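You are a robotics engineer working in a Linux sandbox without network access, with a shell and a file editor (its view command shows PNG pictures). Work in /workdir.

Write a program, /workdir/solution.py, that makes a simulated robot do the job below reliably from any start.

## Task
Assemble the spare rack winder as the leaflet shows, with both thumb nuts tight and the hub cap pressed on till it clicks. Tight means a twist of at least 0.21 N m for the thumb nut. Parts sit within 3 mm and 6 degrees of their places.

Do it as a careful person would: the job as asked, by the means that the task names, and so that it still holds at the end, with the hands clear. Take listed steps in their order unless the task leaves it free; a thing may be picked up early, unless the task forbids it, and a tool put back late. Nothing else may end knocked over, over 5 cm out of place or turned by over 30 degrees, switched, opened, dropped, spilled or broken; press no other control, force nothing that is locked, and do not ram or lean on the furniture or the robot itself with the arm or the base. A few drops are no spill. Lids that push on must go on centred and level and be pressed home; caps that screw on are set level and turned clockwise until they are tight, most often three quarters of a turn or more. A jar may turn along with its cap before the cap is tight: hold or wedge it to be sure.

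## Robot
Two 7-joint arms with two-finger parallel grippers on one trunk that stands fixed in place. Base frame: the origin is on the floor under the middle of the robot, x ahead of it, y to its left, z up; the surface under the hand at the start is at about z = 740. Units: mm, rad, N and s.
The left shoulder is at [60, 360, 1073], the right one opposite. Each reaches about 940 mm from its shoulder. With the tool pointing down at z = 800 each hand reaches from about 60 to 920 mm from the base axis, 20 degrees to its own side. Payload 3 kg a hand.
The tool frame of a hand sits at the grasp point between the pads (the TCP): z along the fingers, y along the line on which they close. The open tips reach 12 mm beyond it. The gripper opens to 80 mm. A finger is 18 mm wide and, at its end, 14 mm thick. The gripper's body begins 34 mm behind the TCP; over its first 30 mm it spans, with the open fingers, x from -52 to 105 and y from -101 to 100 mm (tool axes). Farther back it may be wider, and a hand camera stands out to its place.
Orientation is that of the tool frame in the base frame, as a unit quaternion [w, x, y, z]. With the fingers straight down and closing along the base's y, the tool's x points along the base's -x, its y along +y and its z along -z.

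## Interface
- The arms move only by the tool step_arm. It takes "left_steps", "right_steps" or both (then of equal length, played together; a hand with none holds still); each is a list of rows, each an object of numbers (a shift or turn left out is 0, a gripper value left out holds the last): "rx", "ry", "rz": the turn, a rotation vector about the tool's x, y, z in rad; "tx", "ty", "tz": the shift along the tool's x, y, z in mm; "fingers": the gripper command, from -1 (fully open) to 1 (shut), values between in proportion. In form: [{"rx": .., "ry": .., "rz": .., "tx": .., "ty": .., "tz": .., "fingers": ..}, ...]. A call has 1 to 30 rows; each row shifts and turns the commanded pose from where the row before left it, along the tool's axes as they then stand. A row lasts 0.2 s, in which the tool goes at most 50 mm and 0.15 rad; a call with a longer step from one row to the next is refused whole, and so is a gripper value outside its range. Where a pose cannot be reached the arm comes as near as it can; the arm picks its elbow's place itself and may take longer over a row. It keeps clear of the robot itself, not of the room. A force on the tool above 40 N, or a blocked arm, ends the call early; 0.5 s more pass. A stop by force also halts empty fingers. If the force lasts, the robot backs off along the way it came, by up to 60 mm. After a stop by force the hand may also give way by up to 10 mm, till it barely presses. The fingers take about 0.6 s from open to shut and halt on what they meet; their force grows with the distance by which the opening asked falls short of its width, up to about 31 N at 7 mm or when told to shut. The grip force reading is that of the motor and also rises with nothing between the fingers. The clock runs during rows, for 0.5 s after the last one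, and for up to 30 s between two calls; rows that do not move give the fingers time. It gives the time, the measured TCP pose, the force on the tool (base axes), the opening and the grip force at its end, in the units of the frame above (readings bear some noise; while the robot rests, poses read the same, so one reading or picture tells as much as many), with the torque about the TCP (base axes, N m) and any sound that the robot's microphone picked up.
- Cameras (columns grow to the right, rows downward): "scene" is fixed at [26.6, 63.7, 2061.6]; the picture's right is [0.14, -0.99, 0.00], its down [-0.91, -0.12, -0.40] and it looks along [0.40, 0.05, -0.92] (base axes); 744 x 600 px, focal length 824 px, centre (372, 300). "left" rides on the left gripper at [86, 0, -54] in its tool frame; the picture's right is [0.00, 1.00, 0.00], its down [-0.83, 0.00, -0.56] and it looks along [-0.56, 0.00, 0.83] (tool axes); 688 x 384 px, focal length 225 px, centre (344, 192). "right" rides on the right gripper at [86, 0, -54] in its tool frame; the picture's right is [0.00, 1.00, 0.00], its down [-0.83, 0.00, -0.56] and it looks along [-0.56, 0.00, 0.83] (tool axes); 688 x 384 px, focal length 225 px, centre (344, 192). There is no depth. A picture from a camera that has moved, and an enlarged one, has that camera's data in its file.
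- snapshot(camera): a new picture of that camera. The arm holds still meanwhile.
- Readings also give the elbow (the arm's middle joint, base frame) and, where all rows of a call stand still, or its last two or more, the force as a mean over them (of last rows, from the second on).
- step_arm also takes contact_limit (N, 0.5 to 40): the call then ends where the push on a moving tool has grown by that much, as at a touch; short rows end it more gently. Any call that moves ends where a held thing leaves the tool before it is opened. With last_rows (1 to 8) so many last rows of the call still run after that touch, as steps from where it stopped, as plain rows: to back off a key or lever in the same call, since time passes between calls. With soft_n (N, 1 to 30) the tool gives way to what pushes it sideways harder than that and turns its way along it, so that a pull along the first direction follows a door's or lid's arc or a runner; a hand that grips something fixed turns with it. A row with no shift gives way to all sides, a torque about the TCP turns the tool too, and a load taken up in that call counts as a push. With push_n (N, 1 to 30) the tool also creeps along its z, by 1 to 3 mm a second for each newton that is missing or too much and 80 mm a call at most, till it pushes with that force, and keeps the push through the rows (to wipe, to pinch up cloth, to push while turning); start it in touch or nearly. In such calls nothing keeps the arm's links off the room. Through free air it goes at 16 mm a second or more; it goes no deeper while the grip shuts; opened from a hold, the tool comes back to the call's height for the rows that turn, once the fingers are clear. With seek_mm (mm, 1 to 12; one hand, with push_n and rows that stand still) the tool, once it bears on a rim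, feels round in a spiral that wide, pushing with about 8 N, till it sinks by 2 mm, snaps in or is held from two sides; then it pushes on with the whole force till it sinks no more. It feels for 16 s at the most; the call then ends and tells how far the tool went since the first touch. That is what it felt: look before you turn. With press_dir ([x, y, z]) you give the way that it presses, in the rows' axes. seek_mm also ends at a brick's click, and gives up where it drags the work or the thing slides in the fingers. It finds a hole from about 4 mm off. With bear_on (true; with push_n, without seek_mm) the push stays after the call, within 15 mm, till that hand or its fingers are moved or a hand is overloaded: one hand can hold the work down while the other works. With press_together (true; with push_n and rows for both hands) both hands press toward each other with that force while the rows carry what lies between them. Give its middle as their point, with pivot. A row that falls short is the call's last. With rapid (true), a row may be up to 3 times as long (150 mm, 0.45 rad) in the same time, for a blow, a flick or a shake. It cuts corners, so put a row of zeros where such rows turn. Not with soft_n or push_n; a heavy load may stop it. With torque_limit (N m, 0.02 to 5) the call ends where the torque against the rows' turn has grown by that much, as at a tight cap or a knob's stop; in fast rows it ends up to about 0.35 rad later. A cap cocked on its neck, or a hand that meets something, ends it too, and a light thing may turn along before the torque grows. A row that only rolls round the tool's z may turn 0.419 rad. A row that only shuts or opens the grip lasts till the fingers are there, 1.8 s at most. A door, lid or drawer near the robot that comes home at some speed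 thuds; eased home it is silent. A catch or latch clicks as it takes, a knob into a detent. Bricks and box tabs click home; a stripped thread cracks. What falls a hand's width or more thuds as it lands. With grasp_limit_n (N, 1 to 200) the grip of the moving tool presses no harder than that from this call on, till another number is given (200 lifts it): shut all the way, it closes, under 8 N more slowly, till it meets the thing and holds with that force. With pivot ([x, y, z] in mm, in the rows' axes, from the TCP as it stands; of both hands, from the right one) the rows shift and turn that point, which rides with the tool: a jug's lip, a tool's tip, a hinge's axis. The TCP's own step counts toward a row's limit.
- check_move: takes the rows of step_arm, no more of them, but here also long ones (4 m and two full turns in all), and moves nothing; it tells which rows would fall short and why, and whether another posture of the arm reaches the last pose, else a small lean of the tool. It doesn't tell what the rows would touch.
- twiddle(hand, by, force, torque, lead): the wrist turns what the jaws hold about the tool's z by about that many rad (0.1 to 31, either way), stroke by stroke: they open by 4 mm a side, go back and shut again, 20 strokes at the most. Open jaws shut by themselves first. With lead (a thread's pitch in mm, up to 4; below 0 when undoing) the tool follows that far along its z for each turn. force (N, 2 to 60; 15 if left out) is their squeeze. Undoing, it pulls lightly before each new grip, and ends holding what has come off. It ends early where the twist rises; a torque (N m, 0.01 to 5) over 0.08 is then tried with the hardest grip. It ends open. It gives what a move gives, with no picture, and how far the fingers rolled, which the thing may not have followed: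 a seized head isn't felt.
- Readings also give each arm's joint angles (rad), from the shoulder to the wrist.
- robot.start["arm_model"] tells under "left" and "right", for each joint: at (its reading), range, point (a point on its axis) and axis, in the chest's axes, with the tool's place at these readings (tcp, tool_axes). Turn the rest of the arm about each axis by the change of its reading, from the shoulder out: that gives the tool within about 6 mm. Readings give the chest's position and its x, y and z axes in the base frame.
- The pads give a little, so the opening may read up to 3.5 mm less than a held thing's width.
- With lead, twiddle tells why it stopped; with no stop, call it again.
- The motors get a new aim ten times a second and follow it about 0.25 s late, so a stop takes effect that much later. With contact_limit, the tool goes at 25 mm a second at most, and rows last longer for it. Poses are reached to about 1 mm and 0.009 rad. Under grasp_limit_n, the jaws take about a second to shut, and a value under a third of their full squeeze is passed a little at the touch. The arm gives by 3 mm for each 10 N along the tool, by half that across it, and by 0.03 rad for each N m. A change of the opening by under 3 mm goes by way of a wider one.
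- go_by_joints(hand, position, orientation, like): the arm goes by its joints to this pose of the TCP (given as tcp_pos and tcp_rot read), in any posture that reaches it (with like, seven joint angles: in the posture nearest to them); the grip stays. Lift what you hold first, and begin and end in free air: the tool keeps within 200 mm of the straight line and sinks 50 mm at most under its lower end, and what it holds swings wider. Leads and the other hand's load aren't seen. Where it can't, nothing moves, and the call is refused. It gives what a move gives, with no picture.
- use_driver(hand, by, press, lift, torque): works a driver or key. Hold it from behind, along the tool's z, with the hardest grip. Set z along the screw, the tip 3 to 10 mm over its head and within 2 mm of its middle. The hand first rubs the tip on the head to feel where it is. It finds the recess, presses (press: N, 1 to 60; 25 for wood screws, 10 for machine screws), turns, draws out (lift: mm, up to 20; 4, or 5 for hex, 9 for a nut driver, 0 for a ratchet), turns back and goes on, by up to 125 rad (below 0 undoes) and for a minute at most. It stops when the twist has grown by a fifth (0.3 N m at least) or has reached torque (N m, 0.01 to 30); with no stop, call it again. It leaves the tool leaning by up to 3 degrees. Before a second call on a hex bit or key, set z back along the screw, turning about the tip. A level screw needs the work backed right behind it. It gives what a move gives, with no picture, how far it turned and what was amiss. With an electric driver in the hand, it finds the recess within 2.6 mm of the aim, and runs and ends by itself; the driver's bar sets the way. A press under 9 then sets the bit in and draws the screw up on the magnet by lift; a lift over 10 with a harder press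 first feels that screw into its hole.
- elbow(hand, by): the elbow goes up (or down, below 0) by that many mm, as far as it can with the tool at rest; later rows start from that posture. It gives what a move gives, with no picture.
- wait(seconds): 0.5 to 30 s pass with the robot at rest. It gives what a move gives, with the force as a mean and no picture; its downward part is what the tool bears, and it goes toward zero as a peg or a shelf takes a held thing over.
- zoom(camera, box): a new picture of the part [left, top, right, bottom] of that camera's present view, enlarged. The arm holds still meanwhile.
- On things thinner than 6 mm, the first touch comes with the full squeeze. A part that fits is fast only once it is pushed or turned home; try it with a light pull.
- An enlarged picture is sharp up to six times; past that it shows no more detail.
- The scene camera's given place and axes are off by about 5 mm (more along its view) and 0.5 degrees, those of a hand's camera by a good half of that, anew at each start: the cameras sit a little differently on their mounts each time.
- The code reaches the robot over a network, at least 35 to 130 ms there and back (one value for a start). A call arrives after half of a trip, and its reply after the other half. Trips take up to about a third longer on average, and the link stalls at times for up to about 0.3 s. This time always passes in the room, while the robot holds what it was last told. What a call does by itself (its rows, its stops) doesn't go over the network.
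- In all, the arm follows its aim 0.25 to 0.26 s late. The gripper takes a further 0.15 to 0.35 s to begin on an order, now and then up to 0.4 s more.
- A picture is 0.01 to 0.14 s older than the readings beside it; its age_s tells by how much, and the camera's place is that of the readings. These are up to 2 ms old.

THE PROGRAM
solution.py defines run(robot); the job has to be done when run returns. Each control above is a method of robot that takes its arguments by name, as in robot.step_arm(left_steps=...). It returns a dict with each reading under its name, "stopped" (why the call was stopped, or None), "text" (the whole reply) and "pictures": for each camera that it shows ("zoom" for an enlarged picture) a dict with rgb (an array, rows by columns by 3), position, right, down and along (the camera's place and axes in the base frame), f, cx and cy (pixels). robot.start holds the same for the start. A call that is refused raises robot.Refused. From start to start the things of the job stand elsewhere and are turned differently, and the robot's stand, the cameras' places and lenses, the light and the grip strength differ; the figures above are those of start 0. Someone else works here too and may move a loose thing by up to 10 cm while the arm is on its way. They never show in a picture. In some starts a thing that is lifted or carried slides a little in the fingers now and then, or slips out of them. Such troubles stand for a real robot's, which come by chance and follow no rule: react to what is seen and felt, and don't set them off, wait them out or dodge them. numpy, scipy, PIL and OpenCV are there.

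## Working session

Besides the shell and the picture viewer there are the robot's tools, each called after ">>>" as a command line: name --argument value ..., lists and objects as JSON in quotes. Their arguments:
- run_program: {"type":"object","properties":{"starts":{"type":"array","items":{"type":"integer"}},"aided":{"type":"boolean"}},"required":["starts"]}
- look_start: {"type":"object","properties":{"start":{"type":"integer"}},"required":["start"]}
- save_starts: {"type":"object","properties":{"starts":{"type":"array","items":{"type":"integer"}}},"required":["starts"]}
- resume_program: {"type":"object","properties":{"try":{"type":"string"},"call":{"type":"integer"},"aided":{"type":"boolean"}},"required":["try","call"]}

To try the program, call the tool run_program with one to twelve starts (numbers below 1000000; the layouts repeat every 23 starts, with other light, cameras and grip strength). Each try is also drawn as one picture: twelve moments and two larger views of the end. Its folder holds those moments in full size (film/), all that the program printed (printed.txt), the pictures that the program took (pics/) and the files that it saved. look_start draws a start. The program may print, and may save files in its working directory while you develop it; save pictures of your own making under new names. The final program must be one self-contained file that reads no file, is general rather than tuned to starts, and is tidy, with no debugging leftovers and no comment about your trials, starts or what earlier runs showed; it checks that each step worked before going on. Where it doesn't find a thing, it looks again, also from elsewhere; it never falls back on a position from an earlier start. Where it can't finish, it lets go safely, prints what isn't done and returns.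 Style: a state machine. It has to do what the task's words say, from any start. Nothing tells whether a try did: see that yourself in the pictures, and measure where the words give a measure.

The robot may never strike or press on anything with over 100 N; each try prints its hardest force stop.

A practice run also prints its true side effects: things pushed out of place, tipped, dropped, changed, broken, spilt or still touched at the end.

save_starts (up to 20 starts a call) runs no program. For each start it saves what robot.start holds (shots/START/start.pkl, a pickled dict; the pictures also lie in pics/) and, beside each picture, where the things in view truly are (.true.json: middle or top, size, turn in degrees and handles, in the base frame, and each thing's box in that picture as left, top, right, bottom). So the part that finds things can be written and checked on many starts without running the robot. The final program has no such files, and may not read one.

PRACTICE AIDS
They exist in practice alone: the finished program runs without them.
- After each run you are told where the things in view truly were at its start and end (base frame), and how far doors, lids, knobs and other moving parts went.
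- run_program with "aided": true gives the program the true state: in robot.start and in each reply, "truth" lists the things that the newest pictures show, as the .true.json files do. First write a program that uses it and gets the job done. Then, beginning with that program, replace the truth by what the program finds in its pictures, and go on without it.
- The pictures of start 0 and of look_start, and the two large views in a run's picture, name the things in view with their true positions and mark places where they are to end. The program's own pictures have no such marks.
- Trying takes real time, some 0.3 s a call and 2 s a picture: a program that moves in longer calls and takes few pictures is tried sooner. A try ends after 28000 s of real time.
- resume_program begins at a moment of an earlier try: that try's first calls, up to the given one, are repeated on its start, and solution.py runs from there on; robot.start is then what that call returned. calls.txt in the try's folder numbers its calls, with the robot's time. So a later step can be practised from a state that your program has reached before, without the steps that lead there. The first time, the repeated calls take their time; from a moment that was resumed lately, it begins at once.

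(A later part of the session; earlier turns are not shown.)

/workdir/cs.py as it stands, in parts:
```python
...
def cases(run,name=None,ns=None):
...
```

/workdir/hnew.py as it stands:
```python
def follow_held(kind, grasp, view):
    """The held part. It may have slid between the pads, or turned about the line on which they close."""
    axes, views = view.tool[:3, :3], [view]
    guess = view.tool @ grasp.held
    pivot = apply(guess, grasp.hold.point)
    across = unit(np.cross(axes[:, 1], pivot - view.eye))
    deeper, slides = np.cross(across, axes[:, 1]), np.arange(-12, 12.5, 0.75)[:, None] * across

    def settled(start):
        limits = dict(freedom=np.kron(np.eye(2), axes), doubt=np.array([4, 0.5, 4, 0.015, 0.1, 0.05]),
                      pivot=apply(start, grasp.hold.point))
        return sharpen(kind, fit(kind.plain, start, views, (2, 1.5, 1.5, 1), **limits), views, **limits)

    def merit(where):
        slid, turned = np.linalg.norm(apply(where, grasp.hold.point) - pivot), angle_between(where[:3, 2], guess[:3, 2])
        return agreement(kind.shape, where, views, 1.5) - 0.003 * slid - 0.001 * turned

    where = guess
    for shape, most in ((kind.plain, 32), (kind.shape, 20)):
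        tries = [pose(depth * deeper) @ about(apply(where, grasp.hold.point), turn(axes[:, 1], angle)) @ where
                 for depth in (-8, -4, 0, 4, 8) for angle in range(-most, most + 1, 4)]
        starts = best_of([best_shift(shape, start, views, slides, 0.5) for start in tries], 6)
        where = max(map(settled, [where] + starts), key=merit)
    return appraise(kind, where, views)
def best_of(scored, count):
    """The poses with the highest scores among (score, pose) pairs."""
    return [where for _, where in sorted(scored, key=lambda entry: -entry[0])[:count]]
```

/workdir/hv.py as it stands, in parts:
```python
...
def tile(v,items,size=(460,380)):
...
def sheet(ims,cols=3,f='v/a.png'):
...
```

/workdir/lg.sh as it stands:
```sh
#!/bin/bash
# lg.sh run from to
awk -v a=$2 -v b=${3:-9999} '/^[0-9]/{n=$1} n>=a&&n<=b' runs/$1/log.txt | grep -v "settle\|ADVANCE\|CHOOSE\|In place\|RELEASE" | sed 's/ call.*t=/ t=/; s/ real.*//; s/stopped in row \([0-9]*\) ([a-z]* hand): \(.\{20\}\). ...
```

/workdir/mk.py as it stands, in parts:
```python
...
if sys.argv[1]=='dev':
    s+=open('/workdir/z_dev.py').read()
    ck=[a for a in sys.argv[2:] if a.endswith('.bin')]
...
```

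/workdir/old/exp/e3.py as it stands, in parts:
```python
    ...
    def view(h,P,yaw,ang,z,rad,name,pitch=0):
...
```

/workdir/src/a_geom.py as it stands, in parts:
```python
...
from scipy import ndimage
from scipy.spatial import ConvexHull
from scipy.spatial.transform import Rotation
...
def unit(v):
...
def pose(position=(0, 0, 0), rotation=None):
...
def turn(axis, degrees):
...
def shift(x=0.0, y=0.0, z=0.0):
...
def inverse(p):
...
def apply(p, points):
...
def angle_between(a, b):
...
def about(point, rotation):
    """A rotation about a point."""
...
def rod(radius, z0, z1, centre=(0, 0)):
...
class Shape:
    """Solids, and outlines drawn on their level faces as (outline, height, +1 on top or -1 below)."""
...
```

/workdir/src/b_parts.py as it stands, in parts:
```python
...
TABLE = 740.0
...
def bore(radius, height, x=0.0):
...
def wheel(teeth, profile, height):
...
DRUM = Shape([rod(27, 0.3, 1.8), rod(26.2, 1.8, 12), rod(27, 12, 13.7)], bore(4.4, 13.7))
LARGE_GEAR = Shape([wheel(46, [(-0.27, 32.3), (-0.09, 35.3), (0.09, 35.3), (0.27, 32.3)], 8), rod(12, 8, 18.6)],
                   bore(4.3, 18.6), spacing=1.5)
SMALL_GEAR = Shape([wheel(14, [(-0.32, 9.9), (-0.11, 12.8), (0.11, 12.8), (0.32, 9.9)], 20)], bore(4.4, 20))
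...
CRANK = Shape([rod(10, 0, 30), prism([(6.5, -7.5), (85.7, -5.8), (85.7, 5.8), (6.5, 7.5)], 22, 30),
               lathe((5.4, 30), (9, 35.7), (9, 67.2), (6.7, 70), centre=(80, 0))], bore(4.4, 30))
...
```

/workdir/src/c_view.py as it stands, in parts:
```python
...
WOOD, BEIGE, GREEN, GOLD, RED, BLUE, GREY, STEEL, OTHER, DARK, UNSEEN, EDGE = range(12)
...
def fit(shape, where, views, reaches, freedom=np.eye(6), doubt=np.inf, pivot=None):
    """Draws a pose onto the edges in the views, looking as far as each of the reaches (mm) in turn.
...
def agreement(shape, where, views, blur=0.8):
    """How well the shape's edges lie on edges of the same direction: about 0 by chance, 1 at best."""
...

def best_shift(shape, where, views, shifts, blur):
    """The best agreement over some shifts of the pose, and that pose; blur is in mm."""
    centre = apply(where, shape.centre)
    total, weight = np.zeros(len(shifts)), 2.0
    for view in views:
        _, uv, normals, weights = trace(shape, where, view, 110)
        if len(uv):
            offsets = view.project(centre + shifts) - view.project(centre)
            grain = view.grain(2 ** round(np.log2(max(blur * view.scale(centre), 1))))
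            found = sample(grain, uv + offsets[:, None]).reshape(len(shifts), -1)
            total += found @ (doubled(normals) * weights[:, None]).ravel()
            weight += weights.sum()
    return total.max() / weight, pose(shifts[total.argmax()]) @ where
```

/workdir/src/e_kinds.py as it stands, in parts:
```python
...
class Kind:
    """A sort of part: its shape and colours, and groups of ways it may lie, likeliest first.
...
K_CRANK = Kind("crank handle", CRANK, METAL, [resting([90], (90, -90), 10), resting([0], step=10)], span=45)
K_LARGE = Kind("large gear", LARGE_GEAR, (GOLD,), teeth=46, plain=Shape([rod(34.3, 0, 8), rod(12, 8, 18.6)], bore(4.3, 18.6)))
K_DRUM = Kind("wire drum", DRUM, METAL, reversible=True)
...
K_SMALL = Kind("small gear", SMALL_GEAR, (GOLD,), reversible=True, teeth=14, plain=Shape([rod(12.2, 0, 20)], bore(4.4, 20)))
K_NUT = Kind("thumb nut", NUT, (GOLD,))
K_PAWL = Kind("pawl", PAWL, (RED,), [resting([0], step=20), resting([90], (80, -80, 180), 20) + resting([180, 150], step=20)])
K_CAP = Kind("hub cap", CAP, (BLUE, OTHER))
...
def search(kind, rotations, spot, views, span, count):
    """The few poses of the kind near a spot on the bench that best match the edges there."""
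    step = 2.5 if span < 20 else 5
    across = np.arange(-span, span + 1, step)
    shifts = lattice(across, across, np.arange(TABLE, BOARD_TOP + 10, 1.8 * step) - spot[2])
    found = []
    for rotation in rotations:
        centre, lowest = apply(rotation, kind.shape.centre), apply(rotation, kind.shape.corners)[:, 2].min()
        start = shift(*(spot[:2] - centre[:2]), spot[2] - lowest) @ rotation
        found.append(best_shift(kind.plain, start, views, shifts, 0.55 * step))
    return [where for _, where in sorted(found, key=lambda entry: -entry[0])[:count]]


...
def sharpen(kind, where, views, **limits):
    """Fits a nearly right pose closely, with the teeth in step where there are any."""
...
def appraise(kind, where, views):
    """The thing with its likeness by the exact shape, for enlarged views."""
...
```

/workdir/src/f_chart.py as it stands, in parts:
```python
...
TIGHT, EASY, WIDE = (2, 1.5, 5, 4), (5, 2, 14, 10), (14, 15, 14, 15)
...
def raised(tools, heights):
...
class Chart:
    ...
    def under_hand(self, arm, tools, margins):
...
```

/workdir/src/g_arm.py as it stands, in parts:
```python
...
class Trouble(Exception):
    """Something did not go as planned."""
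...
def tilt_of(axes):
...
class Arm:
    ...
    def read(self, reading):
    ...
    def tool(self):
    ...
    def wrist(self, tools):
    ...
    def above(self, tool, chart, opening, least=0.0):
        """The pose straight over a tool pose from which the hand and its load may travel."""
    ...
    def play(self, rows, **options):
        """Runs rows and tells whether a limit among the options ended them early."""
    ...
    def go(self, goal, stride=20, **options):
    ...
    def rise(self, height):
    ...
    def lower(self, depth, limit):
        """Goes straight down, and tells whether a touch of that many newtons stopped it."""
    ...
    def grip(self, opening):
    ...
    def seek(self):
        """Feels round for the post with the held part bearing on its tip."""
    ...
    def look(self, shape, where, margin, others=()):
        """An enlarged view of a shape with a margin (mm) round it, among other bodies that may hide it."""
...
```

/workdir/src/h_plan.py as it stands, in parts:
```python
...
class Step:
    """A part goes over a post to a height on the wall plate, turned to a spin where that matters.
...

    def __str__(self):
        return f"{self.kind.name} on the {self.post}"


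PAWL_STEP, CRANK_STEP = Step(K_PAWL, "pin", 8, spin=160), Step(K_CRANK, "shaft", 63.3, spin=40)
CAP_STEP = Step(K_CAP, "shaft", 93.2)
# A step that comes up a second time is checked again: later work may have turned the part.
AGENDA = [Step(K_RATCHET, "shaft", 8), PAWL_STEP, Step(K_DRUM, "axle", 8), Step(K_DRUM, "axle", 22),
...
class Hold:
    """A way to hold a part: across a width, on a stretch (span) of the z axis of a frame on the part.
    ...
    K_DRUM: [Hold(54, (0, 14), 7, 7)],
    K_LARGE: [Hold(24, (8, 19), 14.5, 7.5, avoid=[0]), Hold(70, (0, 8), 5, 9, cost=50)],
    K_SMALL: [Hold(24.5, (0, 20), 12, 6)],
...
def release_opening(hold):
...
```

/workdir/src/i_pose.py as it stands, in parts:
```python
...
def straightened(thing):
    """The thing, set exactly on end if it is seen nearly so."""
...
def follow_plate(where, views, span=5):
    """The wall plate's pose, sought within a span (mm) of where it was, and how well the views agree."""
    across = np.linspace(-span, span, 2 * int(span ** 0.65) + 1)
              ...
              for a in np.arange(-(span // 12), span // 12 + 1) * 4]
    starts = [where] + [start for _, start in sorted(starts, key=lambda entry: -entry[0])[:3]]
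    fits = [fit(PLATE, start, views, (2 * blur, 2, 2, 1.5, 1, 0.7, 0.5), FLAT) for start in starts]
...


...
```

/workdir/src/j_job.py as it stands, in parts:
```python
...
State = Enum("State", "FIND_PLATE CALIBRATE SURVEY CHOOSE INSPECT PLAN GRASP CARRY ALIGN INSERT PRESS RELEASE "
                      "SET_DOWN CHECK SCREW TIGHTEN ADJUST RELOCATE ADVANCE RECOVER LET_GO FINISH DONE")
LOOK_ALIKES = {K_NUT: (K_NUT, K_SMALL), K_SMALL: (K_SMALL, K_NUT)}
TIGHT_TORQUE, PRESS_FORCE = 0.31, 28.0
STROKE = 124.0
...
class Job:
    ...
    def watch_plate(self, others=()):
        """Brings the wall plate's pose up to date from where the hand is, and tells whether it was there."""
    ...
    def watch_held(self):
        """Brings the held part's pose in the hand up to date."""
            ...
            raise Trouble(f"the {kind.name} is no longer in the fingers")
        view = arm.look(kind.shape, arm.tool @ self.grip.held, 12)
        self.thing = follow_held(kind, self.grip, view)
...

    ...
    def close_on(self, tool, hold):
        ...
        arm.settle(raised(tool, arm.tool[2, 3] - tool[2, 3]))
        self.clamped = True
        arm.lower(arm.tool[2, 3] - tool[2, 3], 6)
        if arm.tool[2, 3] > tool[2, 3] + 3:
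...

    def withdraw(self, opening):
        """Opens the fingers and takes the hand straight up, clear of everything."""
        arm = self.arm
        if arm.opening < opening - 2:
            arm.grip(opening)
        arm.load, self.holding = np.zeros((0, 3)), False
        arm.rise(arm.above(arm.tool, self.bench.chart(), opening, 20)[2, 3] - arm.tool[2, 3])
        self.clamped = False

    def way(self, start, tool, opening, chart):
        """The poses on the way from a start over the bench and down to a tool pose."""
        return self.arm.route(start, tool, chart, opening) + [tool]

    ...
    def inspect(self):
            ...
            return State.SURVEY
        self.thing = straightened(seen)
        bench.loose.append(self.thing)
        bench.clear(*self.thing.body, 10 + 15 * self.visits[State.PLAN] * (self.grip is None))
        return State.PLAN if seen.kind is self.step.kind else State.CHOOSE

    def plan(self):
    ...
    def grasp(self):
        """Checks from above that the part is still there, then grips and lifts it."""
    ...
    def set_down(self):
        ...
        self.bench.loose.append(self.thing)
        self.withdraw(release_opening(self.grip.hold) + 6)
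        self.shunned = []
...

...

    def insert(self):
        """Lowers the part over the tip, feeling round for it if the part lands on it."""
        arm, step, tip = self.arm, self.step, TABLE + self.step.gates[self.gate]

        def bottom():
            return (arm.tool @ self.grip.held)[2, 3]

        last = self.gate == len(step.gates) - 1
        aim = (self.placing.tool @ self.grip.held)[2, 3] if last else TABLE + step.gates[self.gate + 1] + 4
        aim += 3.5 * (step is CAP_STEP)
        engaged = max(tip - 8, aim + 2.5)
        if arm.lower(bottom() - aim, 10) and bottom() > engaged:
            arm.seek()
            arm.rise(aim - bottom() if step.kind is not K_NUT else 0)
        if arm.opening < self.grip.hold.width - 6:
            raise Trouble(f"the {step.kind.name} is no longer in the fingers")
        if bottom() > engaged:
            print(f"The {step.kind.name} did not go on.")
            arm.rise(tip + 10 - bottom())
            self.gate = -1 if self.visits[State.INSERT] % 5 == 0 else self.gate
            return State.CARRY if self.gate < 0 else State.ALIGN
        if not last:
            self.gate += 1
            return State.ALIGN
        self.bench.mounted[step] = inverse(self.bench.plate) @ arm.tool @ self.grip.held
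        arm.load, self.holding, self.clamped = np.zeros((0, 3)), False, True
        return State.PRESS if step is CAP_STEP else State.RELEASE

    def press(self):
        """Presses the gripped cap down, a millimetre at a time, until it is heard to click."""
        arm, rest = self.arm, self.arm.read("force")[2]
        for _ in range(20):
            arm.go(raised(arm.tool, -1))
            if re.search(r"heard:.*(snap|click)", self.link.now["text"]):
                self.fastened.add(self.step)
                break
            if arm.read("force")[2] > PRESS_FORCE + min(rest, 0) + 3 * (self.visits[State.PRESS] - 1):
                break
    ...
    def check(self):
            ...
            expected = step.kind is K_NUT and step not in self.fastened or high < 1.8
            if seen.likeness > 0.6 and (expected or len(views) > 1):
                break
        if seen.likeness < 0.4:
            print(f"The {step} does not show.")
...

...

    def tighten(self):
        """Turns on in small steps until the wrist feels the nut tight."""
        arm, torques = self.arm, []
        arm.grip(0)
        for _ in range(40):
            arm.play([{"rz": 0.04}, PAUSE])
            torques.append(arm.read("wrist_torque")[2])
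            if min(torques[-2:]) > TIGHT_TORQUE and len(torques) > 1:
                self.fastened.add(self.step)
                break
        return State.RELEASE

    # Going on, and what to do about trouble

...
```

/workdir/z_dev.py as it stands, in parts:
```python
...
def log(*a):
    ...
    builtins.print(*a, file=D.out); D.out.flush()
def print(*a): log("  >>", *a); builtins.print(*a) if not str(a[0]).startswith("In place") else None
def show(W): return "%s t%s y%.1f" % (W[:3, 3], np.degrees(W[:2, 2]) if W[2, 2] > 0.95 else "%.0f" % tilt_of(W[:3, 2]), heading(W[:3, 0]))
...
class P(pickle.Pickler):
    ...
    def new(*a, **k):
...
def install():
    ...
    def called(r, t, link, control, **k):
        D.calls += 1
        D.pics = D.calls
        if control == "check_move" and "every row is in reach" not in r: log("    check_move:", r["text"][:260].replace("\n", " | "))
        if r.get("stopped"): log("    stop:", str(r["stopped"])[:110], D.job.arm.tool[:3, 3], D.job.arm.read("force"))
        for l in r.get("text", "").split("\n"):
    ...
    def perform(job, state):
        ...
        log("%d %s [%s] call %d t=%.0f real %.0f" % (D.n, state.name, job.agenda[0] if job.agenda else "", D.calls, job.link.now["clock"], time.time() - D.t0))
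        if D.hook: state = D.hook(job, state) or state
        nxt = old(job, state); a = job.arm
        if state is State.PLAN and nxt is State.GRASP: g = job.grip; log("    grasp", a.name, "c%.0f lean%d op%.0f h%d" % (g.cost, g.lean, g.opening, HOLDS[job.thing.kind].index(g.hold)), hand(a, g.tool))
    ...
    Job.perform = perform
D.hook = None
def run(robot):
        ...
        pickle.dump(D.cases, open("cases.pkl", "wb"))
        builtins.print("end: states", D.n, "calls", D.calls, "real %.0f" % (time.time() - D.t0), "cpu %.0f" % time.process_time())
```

View /workdir/v/a.png

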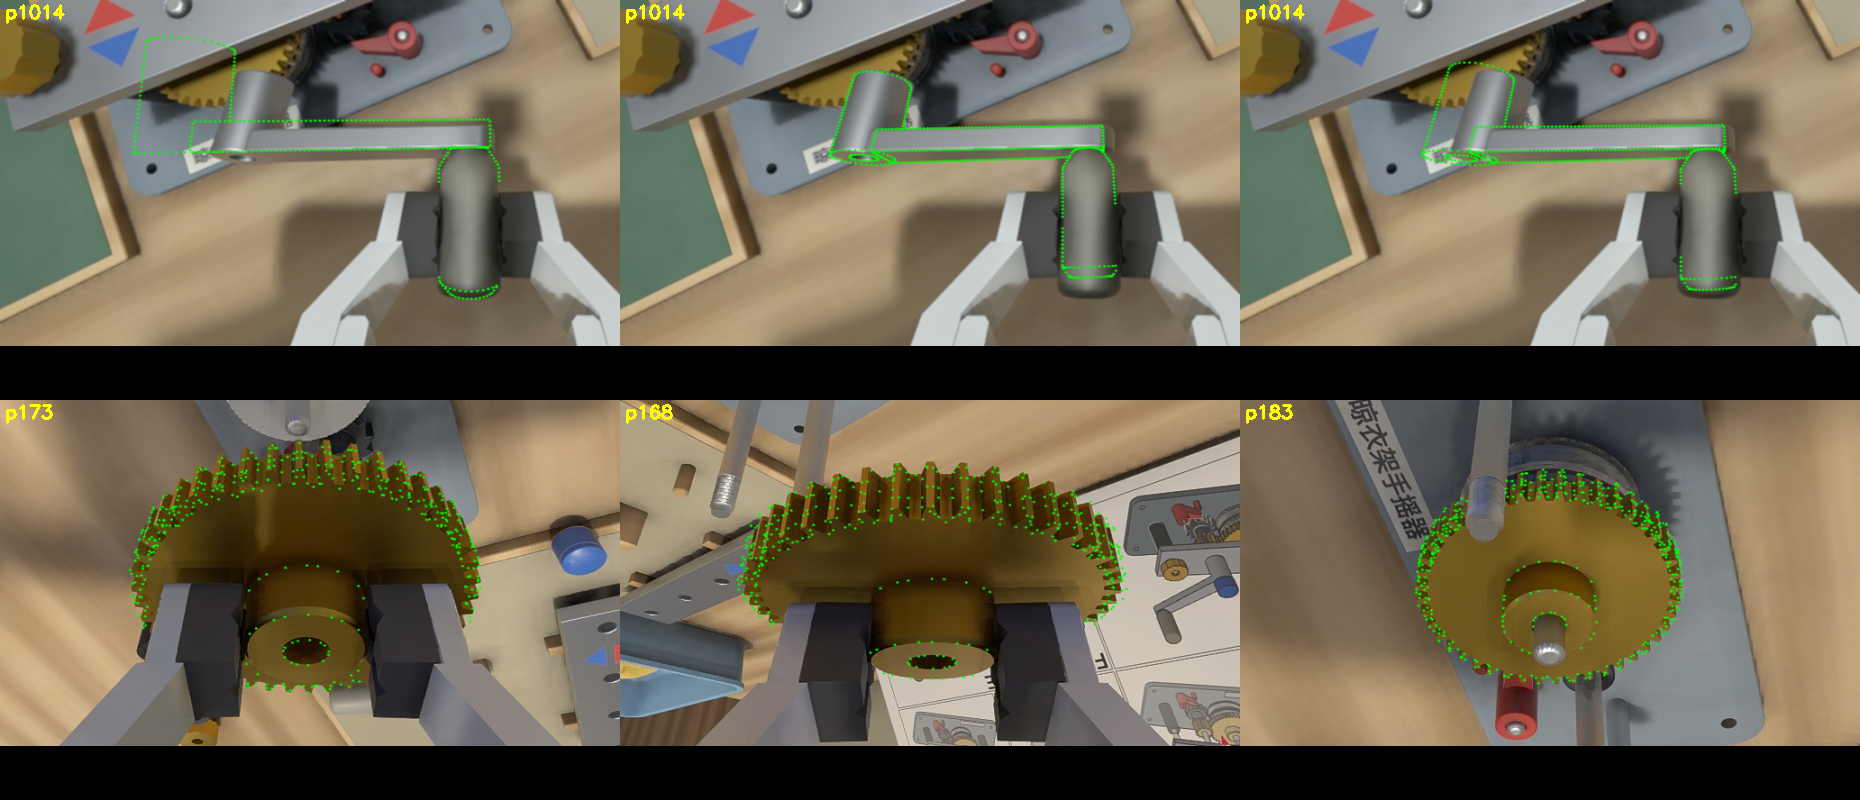

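```bash
cd /workdir && export OMP_NUM_THREADS=1 && ./lg.sh 018_start3 165 180 | grep -v "plate p"; python - <<'E'
from hv import *
for K,counts,prof,h,extra in ((K_LARGE,range(40,49),[(-0.27, 32.3), (-0.09, 35.3), (0.09, 35.3), (0.27, 32.3)],8,[rod(12, 8, 18.6)]),(K_SMALL,range(12,18),[(-0.32, 9.9), (-0.11, 12.8), (0.11, 12.8), (0.32, 9.9)],20,[])):
  for r in ('018_start0','018_start1'):
    d=[d for d in cases(r,['examine']) if d['kind'] is K and d['result'].likeness>.6][0]; out=[]
    for n in counts:
        k=Kind('x',Shape([wheel(n,prof,h)]+extra,bore(4.3,18.6 if extra else 20)),(GOLD,),teeth=n)
        W=sharpen(k,d['result'].where,d['views']); out.append('%d:%.2f'%(n,agreement(k.shape,W,d['views'],1.5)))
    print(K.name,*out)
E
```

```text
166 INSPECT [crank handle on the shaft] t=1669
 examine p1004 crank handle [583.5 128.2 758.4] t91 y-115.3 off 3.6 L0.84
167 PLAN [crank handle on the shaft] t=1674
 grasp left c69 lean-48 op34 h1 [500. 80. 756.] tilt43 tw-125 st380
168 GRASP [crank handle on the shaft] t=1674
 loose p1008 [ 0.2 -1.1] L1.08
169 CARRY [crank handle on the shaft] t=1704
 held p1014 d [-15.2 -1.4 11.5] r [ -1.2 -16.9 -3.2] L0.61 op17.0
 placing c6 [664. 39. 858.] tilt31 tw-74 st644 part [610.8 98.4 803.3] t[ 0. -0.] y-52.1
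170 ALIGN [crank handle on the shaft] t=1714
 held p1018 d [-13.7 0.5 12. ] r [-2.6 -4. -4.4] L0.65 op17.0
171 CARRY [crank handle on the shaft] t=1714
 held p1020 d [ 0.2 0.1 -0.1] r [-0.4 1.2 -0.7] L0.65 op17.0
 placing c4 [670. 43. 862.] tilt28 tw-80 st655 part [612.1 98.7 803.3] t[ 0. -0.] y-52.4
172 ALIGN [crank handle on the shaft] t=1719
 held p1023 d [ 0.1 0.1 -0.1] r [-0.3 0.4 -0.3] L0.68 op17.0
173 INSERT [crank handle on the shaft] t=1721
 at [24.8 -0.2 64.4] t[ 0.6 -0.1] y40.1 F [-0.4 2.8 -1.7]
175 CHECK [crank handle on the shaft] t=1727
 mounted p1030 [25. 0. 63.9] t[0.2 0.2] y45.4 L0.70
176 ADJUST [crank handle on the shaft] t=1730
178 CHECK [crank handle on the shaft] t=1748
 mounted p1040 [25. 0. 62.9] t[0.1 0.1] y38.6 L1.00
large gear 40:0.20 41:0.19 42:0.21 43:0.24 44:0.44 45:0.24 46:0.24 47:0.19 48:0.20
large gear 40:0.17 41:0.17 42:0.19 43:0.24 44:0.41 45:0.21 46:0.21 47:0.17 48:0.18
small gear 12:0.30 13:0.35 14:0.61 15:0.34 16:0.30 17:0.31
small gear 12:0.32 13:0.35 14:0.60 15:0.35 16:0.33 17:0.32
```

```bash
cd /workdir && export OMP_NUM_THREADS=1 && python - <<'E'
from hv import *
D=[[d for d in cases(r,['examine']) if d['kind'] is K_LARGE][0] for r in ('018_start0','018_start1','018_start3')]
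def score(p):
    k=Kind('x',Shape([wheel(44,[(-p[0],p[2]),(-p[1],p[3]),(p[1],p[3]),(p[0],p[2])],p[4]),rod(12,p[4],p[5])],bore(4.3,p[5]),spacing=1.5),(GOLD,),teeth=44)
    return np.mean([agreement(k.shape,sharpen(k,d['result'].where,d['views']),d['views'],1.5) for d in D])
p=np.array([.27,.09,32.3,35.3,8,18.6]); st=np.array([.04,.03,.3,.3,.25,.3]); b=score(p)
for it in range(3):
    for i in range(6):
        for s in (1,-1):
            while True:
                q=p.copy(); q[i]+=s*st[i]; c=score(q)
                if c>b: p,b=q,c
                else: break
    st*=.6; print(p,b)
E
```

```text
[ 0.35  0.09 32.   35.3   7.5  17.7 ] 0.4941094051013215
[ 0.35  0.09 32.   35.3   7.5  17.7 ] 0.4941094051013215
[ 0.34  0.1  32.   35.3   7.41 17.59] 0.49527215520367823
```

```bash
cd /workdir && export OMP_NUM_THREADS=1 && cat > ed.py <<'E'
def sub(f,a,b):
    f='/workdir/'+f if '/' in f or f.startswith('z_') else [x for x in __import__('glob').glob('/workdir/src/%s_*.py'%f)][0]
    s=open(f).read(); assert s.count(a)>=1,(f,a); open(f,'w').write(s.replace(a,b))
def func(f,start,new):
    """replace the def/class that begins with `start`"""
    import re,glob
    f=glob.glob('/workdir/src/%s_*.py'%f)[0]; s=open(f).read(); i=s.index(start); ind=len(start)-len(start.lstrip(' '))
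    m=re.compile(r'\n+(?= {0,%d}[^ \n])'%ind).search(s,s.index('\n',i)); j=m.start() if m else len(s.rstrip('\n'))
    open(f,'w').write(s[:i]+new.strip('\n')+s[j:])
E
python - <<'E'
from ed import *
sub('b','''wheel(46, [(-0.27, 32.3), (-0.09, 35.3), (0.09, 35.3), (0.27, 32.3)], 8), rod(12, 8, 18.6)],
                   bore(4.3, 18.6), spacing=1.5)''','''wheel(44, [(-0.34, 32), (-0.1, 35.3), (0.1, 35.3), (0.34, 32)], 7.8), rod(12, 7.8, 18)],
                   bore(4.3, 18), spacing=1.5)''')
sub('e','teeth=46, plain=Shape([rod(34.3, 0, 8), rod(12, 8, 18.6)], bore(4.3, 18.6)))','teeth=44,\n               plain=Shape([rod(34.3, 0, 8), rod(12, 8, 18)], bore(4.3, 18)))')
sub('h','Hold(24, (8, 19), 14.5, 7.5','Hold(24, (8, 18), 14.5, 7.5')
sub('h','Step(K_CAP, "shaft", 93.2)','Step(K_CAP, "shaft", 94)')
sub('c','''def best_shift(''','''def best_of(scored, count):
    """The poses with the highest scores among (score, pose) pairs."""
    return [where for _, where in sorted(scored, key=lambda entry: -entry[0])[:count]]


def best_shift(''')
sub('e','return [where for _, where in sorted(found, key=lambda entry: -entry[0])[:count]]','return best_of(found, count)')
sub('i','[start for _, start in sorted(starts, key=lambda entry: -entry[0])[:3]]','best_of(starts, 3)')
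func('i','def follow_held(','''
def follow_held(kind, grasp, view):
    """The held part. It may have slid between the pads, turned about their line or rolled about its own."""
    hold, views, closing = grasp.hold, [view], view.tool[:3, 1]
    guess = view.tool @ grasp.held
    across = unit(np.cross(closing, apply(guess, hold.point) - view.eye))
    deeper, slides = np.cross(across, closing), np.arange(-12, 12.5, 0.75)[:, None] * across

    def own_axis(where):
        return (where @ hold.frame)[:3, 2]

    def settled(start):
        axes = np.column_stack([closing, own_axis(start), np.cross(closing, own_axis(start))])
        limits = dict(freedom=block_diag(view.tool[:3, :3], axes), pivot=apply(start, hold.point),
                      doubt=np.array([4, 0.5, 4, 0.1, 0.05, 0.015]))
        return sharpen(kind, fit(kind.plain, start, views, (2, 1.5, 1.5, 1), **limits), views, **limits)

    def merit(where):
        slid = np.linalg.norm(apply(where, hold.point) - apply(guess, hold.point))
        turned = angle_between(where[:3, 2], guess[:3, 2])
        return agreement(kind.shape, where, views, 1.5) - 0.003 * slid - 0.001 * turned

    where, passes = guess, [(kind.plain, closing, 32), (kind.shape, closing, 20)]
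    if kind in (K_PAWL, K_CRANK):
        passes.insert(0, (kind.plain, own_axis(guess), 88))
    for shape, axis, most in passes:
        tries = [pose(depth * deeper) @ about(apply(where, hold.point), turn(axis, angle)) @ where
                 for depth in (-8, -4, 0, 4, 8) for angle in range(-most, most + 1, 4)]
        starts = best_of([best_shift(shape, start, views, slides, 0.5) for start in tries], 6)
        where = max(map(settled, [where] + starts), key=merit)
    return appraise(kind, where, views)
''')
sub('a','from scipy.spatial import ConvexHull','from scipy.linalg import block_diag\nfrom scipy.spatial import ConvexHull')
sub('j','view = arm.look(kind.shape, arm.tool @ self.grip.held, 12)','view = arm.look(kind.shape, arm.tool @ self.grip.held, 25 if kind is K_CRANK else 12)')
func('j','    def withdraw(','''
    def withdraw(self, opening):
        """Opens the fingers and takes the hand clear of everything: back from the part if it leans, then up."""
        arm, chart = self.arm, self.bench.chart()
        if arm.opening < opening - 2:
            arm.grip(opening)
        if self.clamped and tilt_of(-arm.tool[:3, 2]) > 28:
            back = arm.tool @ shift(z=-22)
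            arm.go(raised(back, max(chart.under_hand(arm, back, TIGHT), 0)), stride=8)
        arm.load, self.holding, self.clamped = np.zeros((0, 3)), False, False
        arm.rise(arm.above(arm.tool, chart, opening, 20)[2, 3] - arm.tool[2, 3])
''')
func('j','    def insert(','''
    def insert(self):
        """Lowers the part over the tip. If it lands on the tip, the hand looks, feels round and looks again."""
        arm, step, tip = self.arm, self.step, TABLE + self.step.gates[self.gate]

        def bottom():
            return (arm.tool @ self.grip.held)[2, 3]

        def centred(slack):
            self.watch_held()
            self.watch_plate([self.thing.body])
            return step.offset(self.bench.plate, self.thing.where) < slack

        last = self.gate == len(step.gates) - 1
        aim = (self.placing.tool @ self.grip.held)[2, 3] if last else TABLE + step.gates[self.gate + 1] + 4
        aim += 2.7 * (step is CAP_STEP)
        engaged, on = max(tip - 8, aim + 2.5), True
        if arm.lower(bottom() - aim, 10):
            on = centred(3)
            if on and bottom() > engaged:
                arm.seek()
                arm.rise(aim - bottom() if step.kind is not K_NUT else 0)
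                on = centred(2.5) and bottom() < engaged
        if arm.opening < self.grip.hold.width - 6:
            raise Trouble(f"the {step.kind.name} is no longer in the fingers")
        if not on:
            print(f"The {step.kind.name} did not go on.")
            arm.rise(tip + 10 - bottom())
            self.gate = -1 if self.visits[State.INSERT] % 5 == 0 else self.gate
            return State.CARRY if self.gate < 0 else State.ALIGN
        if not last:
            self.gate += 1
            return State.ALIGN
        self.bench.mounted[step] = inverse(self.bench.plate) @ arm.tool @ self.grip.held
        arm.load, self.holding, self.clamped = np.zeros((0, 3)), False, True
        return State.PRESS if step is CAP_STEP else State.RELEASE
''')
sub('h','''    def __str__(self):
        return f"{self.kind.name} on the {self.post}"
''','''    def __str__(self):
        return f"{self.kind.name} on the {self.post}"

    def offset(self, plate, where):
        """How far to the side of its place a part is."""
        return np.linalg.norm((where - plate @ self.place)[:2, 3])
''')
sub('j','''            if seen.likeness > 0.6 and (expected or len(views) > 1):
                break
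        if seen.likeness < 0.4:''','''            if seen.likeness > 0.4 and (expected or len(views) > 1):
                break
        if seen.likeness < 0.22 or high < -2.5:''')
sub('j','''        self.thing = straightened(seen)
''','''        self.thing = straightened(seen)
        if seen.kind is self.step.kind and self.step.offset(bench.plate, self.thing.where) < 3:
            bench.mounted[self.step] = inverse(bench.plate) @ self.thing.where
            return State.CHECK
''')
func('j','    def tighten(','''
    def tighten(self):
        """Turns on in small steps, reading the twist at the wrist. The pads slip over the nut's lobes at last."""
        arm, torques, peak = self.arm, [], 0.0
        arm.grip(0)
        while peak < AIMED_TORQUE and len(torques) < 45:
            arm.play([{"rz": 0.04}])
            torques.append(arm.read("wrist_torque")[2])
            peak = max(peak, sum(torques[-3:]) / 3)
        if peak > TIGHT_TORQUE:
            self.fastened.add(self.step)
        return State.RELEASE
''')
sub('j','TIGHT_TORQUE, PRESS_FORCE = 0.31, 28.0','AIMED_TORQUE, TIGHT_TORQUE = 0.32, 0.25  # N m, with a margin over the 0.21 asked for\nPRESS_FORCE = 28.0')
sub('j','''        self.withdraw(release_opening(self.grip.hold) + 6)''','''        self.clamped = True
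        self.withdraw(release_opening(self.grip.hold) + 6)''')
sub('z_dev.py','''        if D.hook: state''','''        if time.time() - D.t0 > D.cap: print("CUT by dev cap"); return State.DONE
        if D.hook: state''')
sub('z_dev.py','D.hook = None','D.hook = None; D.cap = 3000')
sub('z_dev.py','''        D.pics = D.calls
''','''        D.pics = D.calls
        if control == "step_arm" and D.state is State.TIGHTEN: D.tz.append("%.2f" % D.job.arm.read("wrist_torque")[2])
''')
sub('z_dev.py','''        nxt = old(job, state); a = job.arm''','''        D.state = state; D.tz = []
        nxt = old(job, state); a = job.arm
        if D.tz: log("    Tz", *D.tz)''')
sub('z_dev.py','''builtins.print(*a) if not str(a[0]).startswith("In place") else None''','''builtins.print(*a) if not str(a[0]).startswith(("In place", "Not done")) else None''')
sub('z_dev.py','''builtins.print("end: states", D.n,''','''builtins.print("end: left", len(D.job.agenda), "states", D.n,''')
E
python - <<'E'
from hv import *
ims=[]
for d in cases('018_start3',['held'],[169,170,171]):
    t=time.time(); r=follow_held(d['kind'],d['grasp'],d['views'][0]); print(r.likeness,time.time()-t); ims.append(tile(d['views'][0],[(CRANK,r.where)],(620,360)))
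sheet(ims)
E
python mk.py dev
```

```text
0.902273746505049 3.1778316497802734
0.6499042735851726 2.961394786834717
0.6543831624028859 3.067446708679199
```

View /workdir/v/a.png

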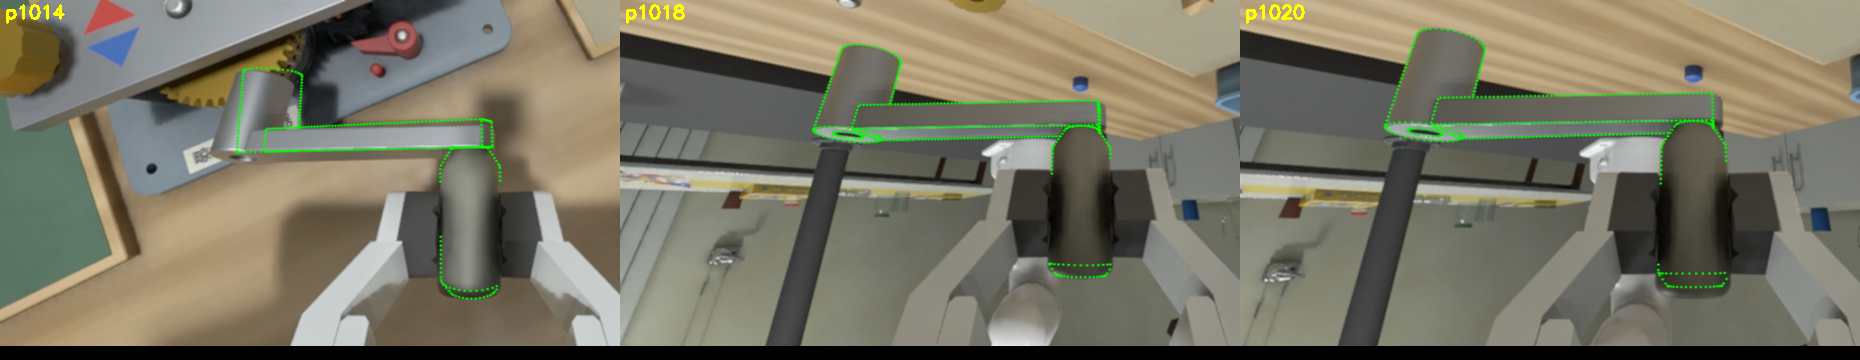

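```bash
cd /workdir && ls && wc -l src/* && ls runs | tail -5 && cat mk.py && cat z_dev.py src/z_dev.py 2>/dev/null | head -150
```

```text
c10.py
c7.py
c8.py
cs.py
dev.py
ds.py
ed.py
h1.py
h2.py
h3.py
h4.py
hk1.py
hnew.py
hv.py
lg.sh
m1.py
mk.py
mont.py
old
p1.py
pics
runs
s1.py
s2.py
shots
solution.py
src
start0
v
z_dev.py
  212 src/a_geom.py
   54 src/b_parts.py
  245 src/c_view.py
  113 src/d_find.py
  188 src/e_kinds.py
  130 src/f_chart.py
  254 src/g_arm.py
  202 src/h_plan.py
   77 src/i_pose.py
  588 src/j_job.py
 2063 total
018_start2
018_start3
018_start5
018_start6
019_start1
"""python mk.py final | dev [hook.py] [checkpoint files...]"""
import sys,glob,base64,re,os
parts=[open(f).read().rstrip('\n') for f in sorted(glob.glob('/workdir/src/*.py'))]
s='\n\n\n'.join(parts)+'\n'
if sys.argv[1]=='dev':
    s+=open('/workdir/z_dev.py').read()
    ck=[a for a in sys.argv[2:] if a.endswith('.bin')]
    for a in sys.argv[2:]:
        if a.endswith('.py'): s+=open(a).read()
    if ck:
        s+='class _R(dict):\n    def __missing__(self,k): return self[min(self,key=lambda t:abs(t-k))]\nRESUME=_R()\n'
        for c in ck:
            n=int(re.search(r'ck(\d+)_',c).group(1)); L=[l for l in open(os.path.dirname(c)+'/log.txt') if l.startswith('%d '%n)][0]
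            s+='RESUME[%s]=%r\n'%(re.search(r't=(\d+)',L).group(1),(n-1,int(re.search(r'call (\d+)',L).group(1)),base64.b64encode(open(c,'rb').read()).decode())); print(L)
    else: s+='RESUME=None\n'
open('/workdir/solution.py','w').write(s); compile(s,'solution.py','exec')


# ===== development harness (not part of the final program) =====
import io, os, pickle, time, traceback, zlib, base64, builtins
np.set_printoptions(precision=1, suppress=True, linewidth=200)
class D: calls = 0; pics = 0; job = None; cases = []; n = 0; out = None; t0 = time.time()
def log(*a):
    if D.out is None: D.out = open("log.txt", "w")
    builtins.print(*a, file=D.out); D.out.flush()
def print(*a): log("  >>", *a); builtins.print(*a) if not str(a[0]).startswith(("In place", "Not done")) else None
def show(W): return "%s t%s y%.1f" % (W[:3, 3], np.degrees(W[:2, 2]) if W[2, 2] > 0.95 else "%.0f" % tilt_of(W[:3, 2]), heading(W[:3, 0]))
def hand(a, T): return "%s tilt%.0f tw%.0f st%.0f" % (T[:3, 3].round(), tilt_of(-T[:3, 2]), a.twist(T), a.stretch(T))
def named():
    g = {k: v for k, v in globals().items() if isinstance(v, (Kind, Shape))}
    g.update({"step%d" % i: s for i, s in enumerate(AGENDA)}); g.update({k + ".plain": v.plain for k, v in list(g.items()) if isinstance(v, Kind) and v.plain is not v.shape})
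    g.update({"hold.%s.%d" % (k.name, i): h for k, hs in HOLDS.items() for i, h in enumerate(hs)})
    g.update({"state." + s.name: s for s in State}); g.update({"cls." + c.__name__: c for c in (Job, Arm, Bench, Thing, Camera, View, Grasp, Placing, Hold, Trouble, Stuck)})
    return g
class P(pickle.Pickler):
    def persistent_id(self, o):
        if isinstance(o, Link): return "link"
        return self.ids.get(id(o))
    def reducer_override(self, o):
        if isinstance(o, View): return object.__new__, (View,), {k: ({} if k == "cache" else v) for k, v in o.__dict__.items() if k != "rgb"}
        return NotImplemented
def dumps(o):
    f = io.BytesIO(); p = P(f, 2); p.ids = {id(v): k for k, v in named().items()}; p.dump(o); return zlib.compress(f.getvalue())
def loads(b, link=None):
    u = pickle.Unpickler(io.BytesIO(zlib.decompress(b))); g = named(); g["link"] = link; u.persistent_load = g.__getitem__; return u.load()
def case(name, **d): D.cases.append((D.n, name, dumps(d)))
def wrap_(owner, name, after):
    old = owner[name] if isinstance(owner, dict) else getattr(owner, name)
    def new(*a, **k):
        t = time.process_time(); r = old(*a, **k); after(r, time.process_time() - t, *a, **k); return r
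    owner.__setitem__(name, new) if isinstance(owner, dict) else setattr(owner, name, new)
def install():
    G = globals()
    def called(r, t, link, control, **k):
        D.calls += 1
        D.pics = D.calls
        if control == "step_arm" and D.state is State.TIGHTEN: D.tz.append("%.2f" % D.job.arm.read("wrist_torque")[2])
        if control == "check_move" and "every row is in reach" not in r: log("    check_move:", r["text"][:260].replace("\n", " | "))
        if r.get("stopped"): log("    stop:", str(r["stopped"])[:110], D.job.arm.tool[:3, 3], D.job.arm.read("force"))
        for l in r.get("text", "").split("\n"):
            if l.startswith("heard") or "seek" in l or "felt" in l or "short" in l and control != "check_move": log("    ~", l[:200])
    wrap_(Link, "call", called)
    wrap_(View, "__init__", lambda r, t, v, *a: setattr(v, "n", D.pics))
    def f(r, t, where, views, span=5): log("    plate p%d" % views[0].n, "moved", (r[0] - where)[:2, 3], "yaw %.2f" % heading(r[0][:3, 0]), "m%.2f" % r[1]); case("plate", where=where, views=views, result=r)
    wrap_(G, "follow_plate", f)
    def f(r, t, thing, view): log("    loose p%d" % view.n, (r.where - thing.where)[:2, 3], "L%.2f" % r.likeness); case("loose", thing=thing, views=[view], result=r)
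    wrap_(G, "follow_loose", f)
    def f(r, t, kind, grasp, view):
        h = inverse(view.tool) @ r.where
        log("    held p%d" % view.n, "d", (h - grasp.held)[:3, 3], "r", np.degrees(to_rotvec(h @ inverse(grasp.held))), "L%.2f op%.1f %.1fs" % (r.likeness, grasp.arm.opening, t)); case("held", kind=kind, grasp=grasp, views=[view], result=r)
    wrap_(G, "follow_held", f)
    def f(r, t, step, plate, views): log("    mounted p%d" % views[-1].n, show(inverse(plate) @ r.where), "L%.2f %.1fs" % (r.likeness, t)); case("mounted", step=step, plate=plate, views=views, result=r)
    wrap_(G, "follow_mounted", f)
    def f(r, t, kind, guess, floor, views): log("    examine p%d" % views[-1].n, kind.name, show(r.where), "off %.1f L%.2f %.1fs" % (np.linalg.norm(r.centre - guess.centre), r.likeness, t)); case("examine", kind=kind, guess=guess, floor=floor, views=views, result=r)
    wrap_(G, "examine", f)
    def f(r, t, wanted, scan, taken):
        miss = list(wanted); [miss.remove(x.kind) for x in r]
        log("    found %.0fs" % t, ", ".join("%s %s t%.0f %.2f" % (x.kind.name.split()[-1], x.centre[:2].round().astype(int), tilt_of(x.where[:3, 2]), x.likeness) for x in r), "MISSING", [k.name for k in miss]); case("survey", wanted=wanted, views=scan.views, taken=taken, result=r)
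    wrap_(G, "recognise", f)
    def f(r, t, shape, where, views, reaches): log("    calib", show(r), ["%.2f" % agreement(PLATE, r, [v]) for v in views], [a.camera.mount[:3, 3] for a in D.job.arms])
    wrap_(G, "calibrate", f)
    old_settle = Arm.settle
    def settle(arm, goal):
        c = D.calls; old_settle(arm, goal); log("    settle %d" % (D.calls - c), (goal - arm.tool)[:3, 3], "%.1f" % turn_between(goal, arm.tool))
    Arm.settle = settle
    old = Job.perform
    def perform(job, state):
        D.job = job; D.n += 1
        if state in (State.CHOOSE, State.INSPECT, State.PLAN, State.GRASP, State.CARRY, State.CHECK, State.SURVEY, State.SCREW, State.ALIGN):
            open("ck%03d_%d.bin" % (D.n, D.calls), "wb").write(dumps((job, state)))
        log("%d %s [%s] call %d t=%.0f real %.0f" % (D.n, state.name, job.agenda[0] if job.agenda else "", D.calls, job.link.now["clock"], time.time() - D.t0))
        if time.time() - D.t0 > D.cap: print("CUT by dev cap"); return State.DONE
        if D.hook: state = D.hook(job, state) or state
        D.state = state; D.tz = []
        nxt = old(job, state); a = job.arm
        if D.tz: log("    Tz", *D.tz)
        if state is State.PLAN and nxt is State.GRASP: g = job.grip; log("    grasp", a.name, "c%.0f lean%d op%.0f h%d" % (g.cost, g.lean, g.opening, HOLDS[job.thing.kind].index(g.hold)), hand(a, g.tool))
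        if state is State.CARRY and nxt in (State.ALIGN, State.SET_DOWN): p = job.placing; log("    placing c%.0f" % p.cost, hand(a, p.tool), "part", show(p.tool @ job.grip.held))
        if state is State.INSERT: log("    at", show(inverse(job.bench.plate) @ a.tool @ job.grip.held), "F", a.read("force"))
        if state in (State.TIGHTEN, State.PRESS): log("    F", a.read("force"), "Tz %.2f" % a.read("wrist_torque")[2], "fastened", job.step in job.fastened)
        return nxt
    Job.perform = perform
D.hook = None; D.cap = 3000
def run(robot):
    install()
    try:
        if RESUME:
            link = Link(robot); D.n, D.calls, blob = RESUME[robot.start["clock"]]; job, state = loads(base64.b64decode(blob), link); job.run(state)
        else:
            Job(robot).run()
    except Exception:
        log(traceback.format_exc()); builtins.print(traceback.format_exc()[-900:])
    finally:
        pickle.dump(D.cases, open("cases.pkl", "wb"))
        builtins.print("end: left", len(D.job.agenda), "states", D.n, "calls", D.calls, "real %.0f" % (time.time() - D.t0), "cpu %.0f" % time.process_time())
```

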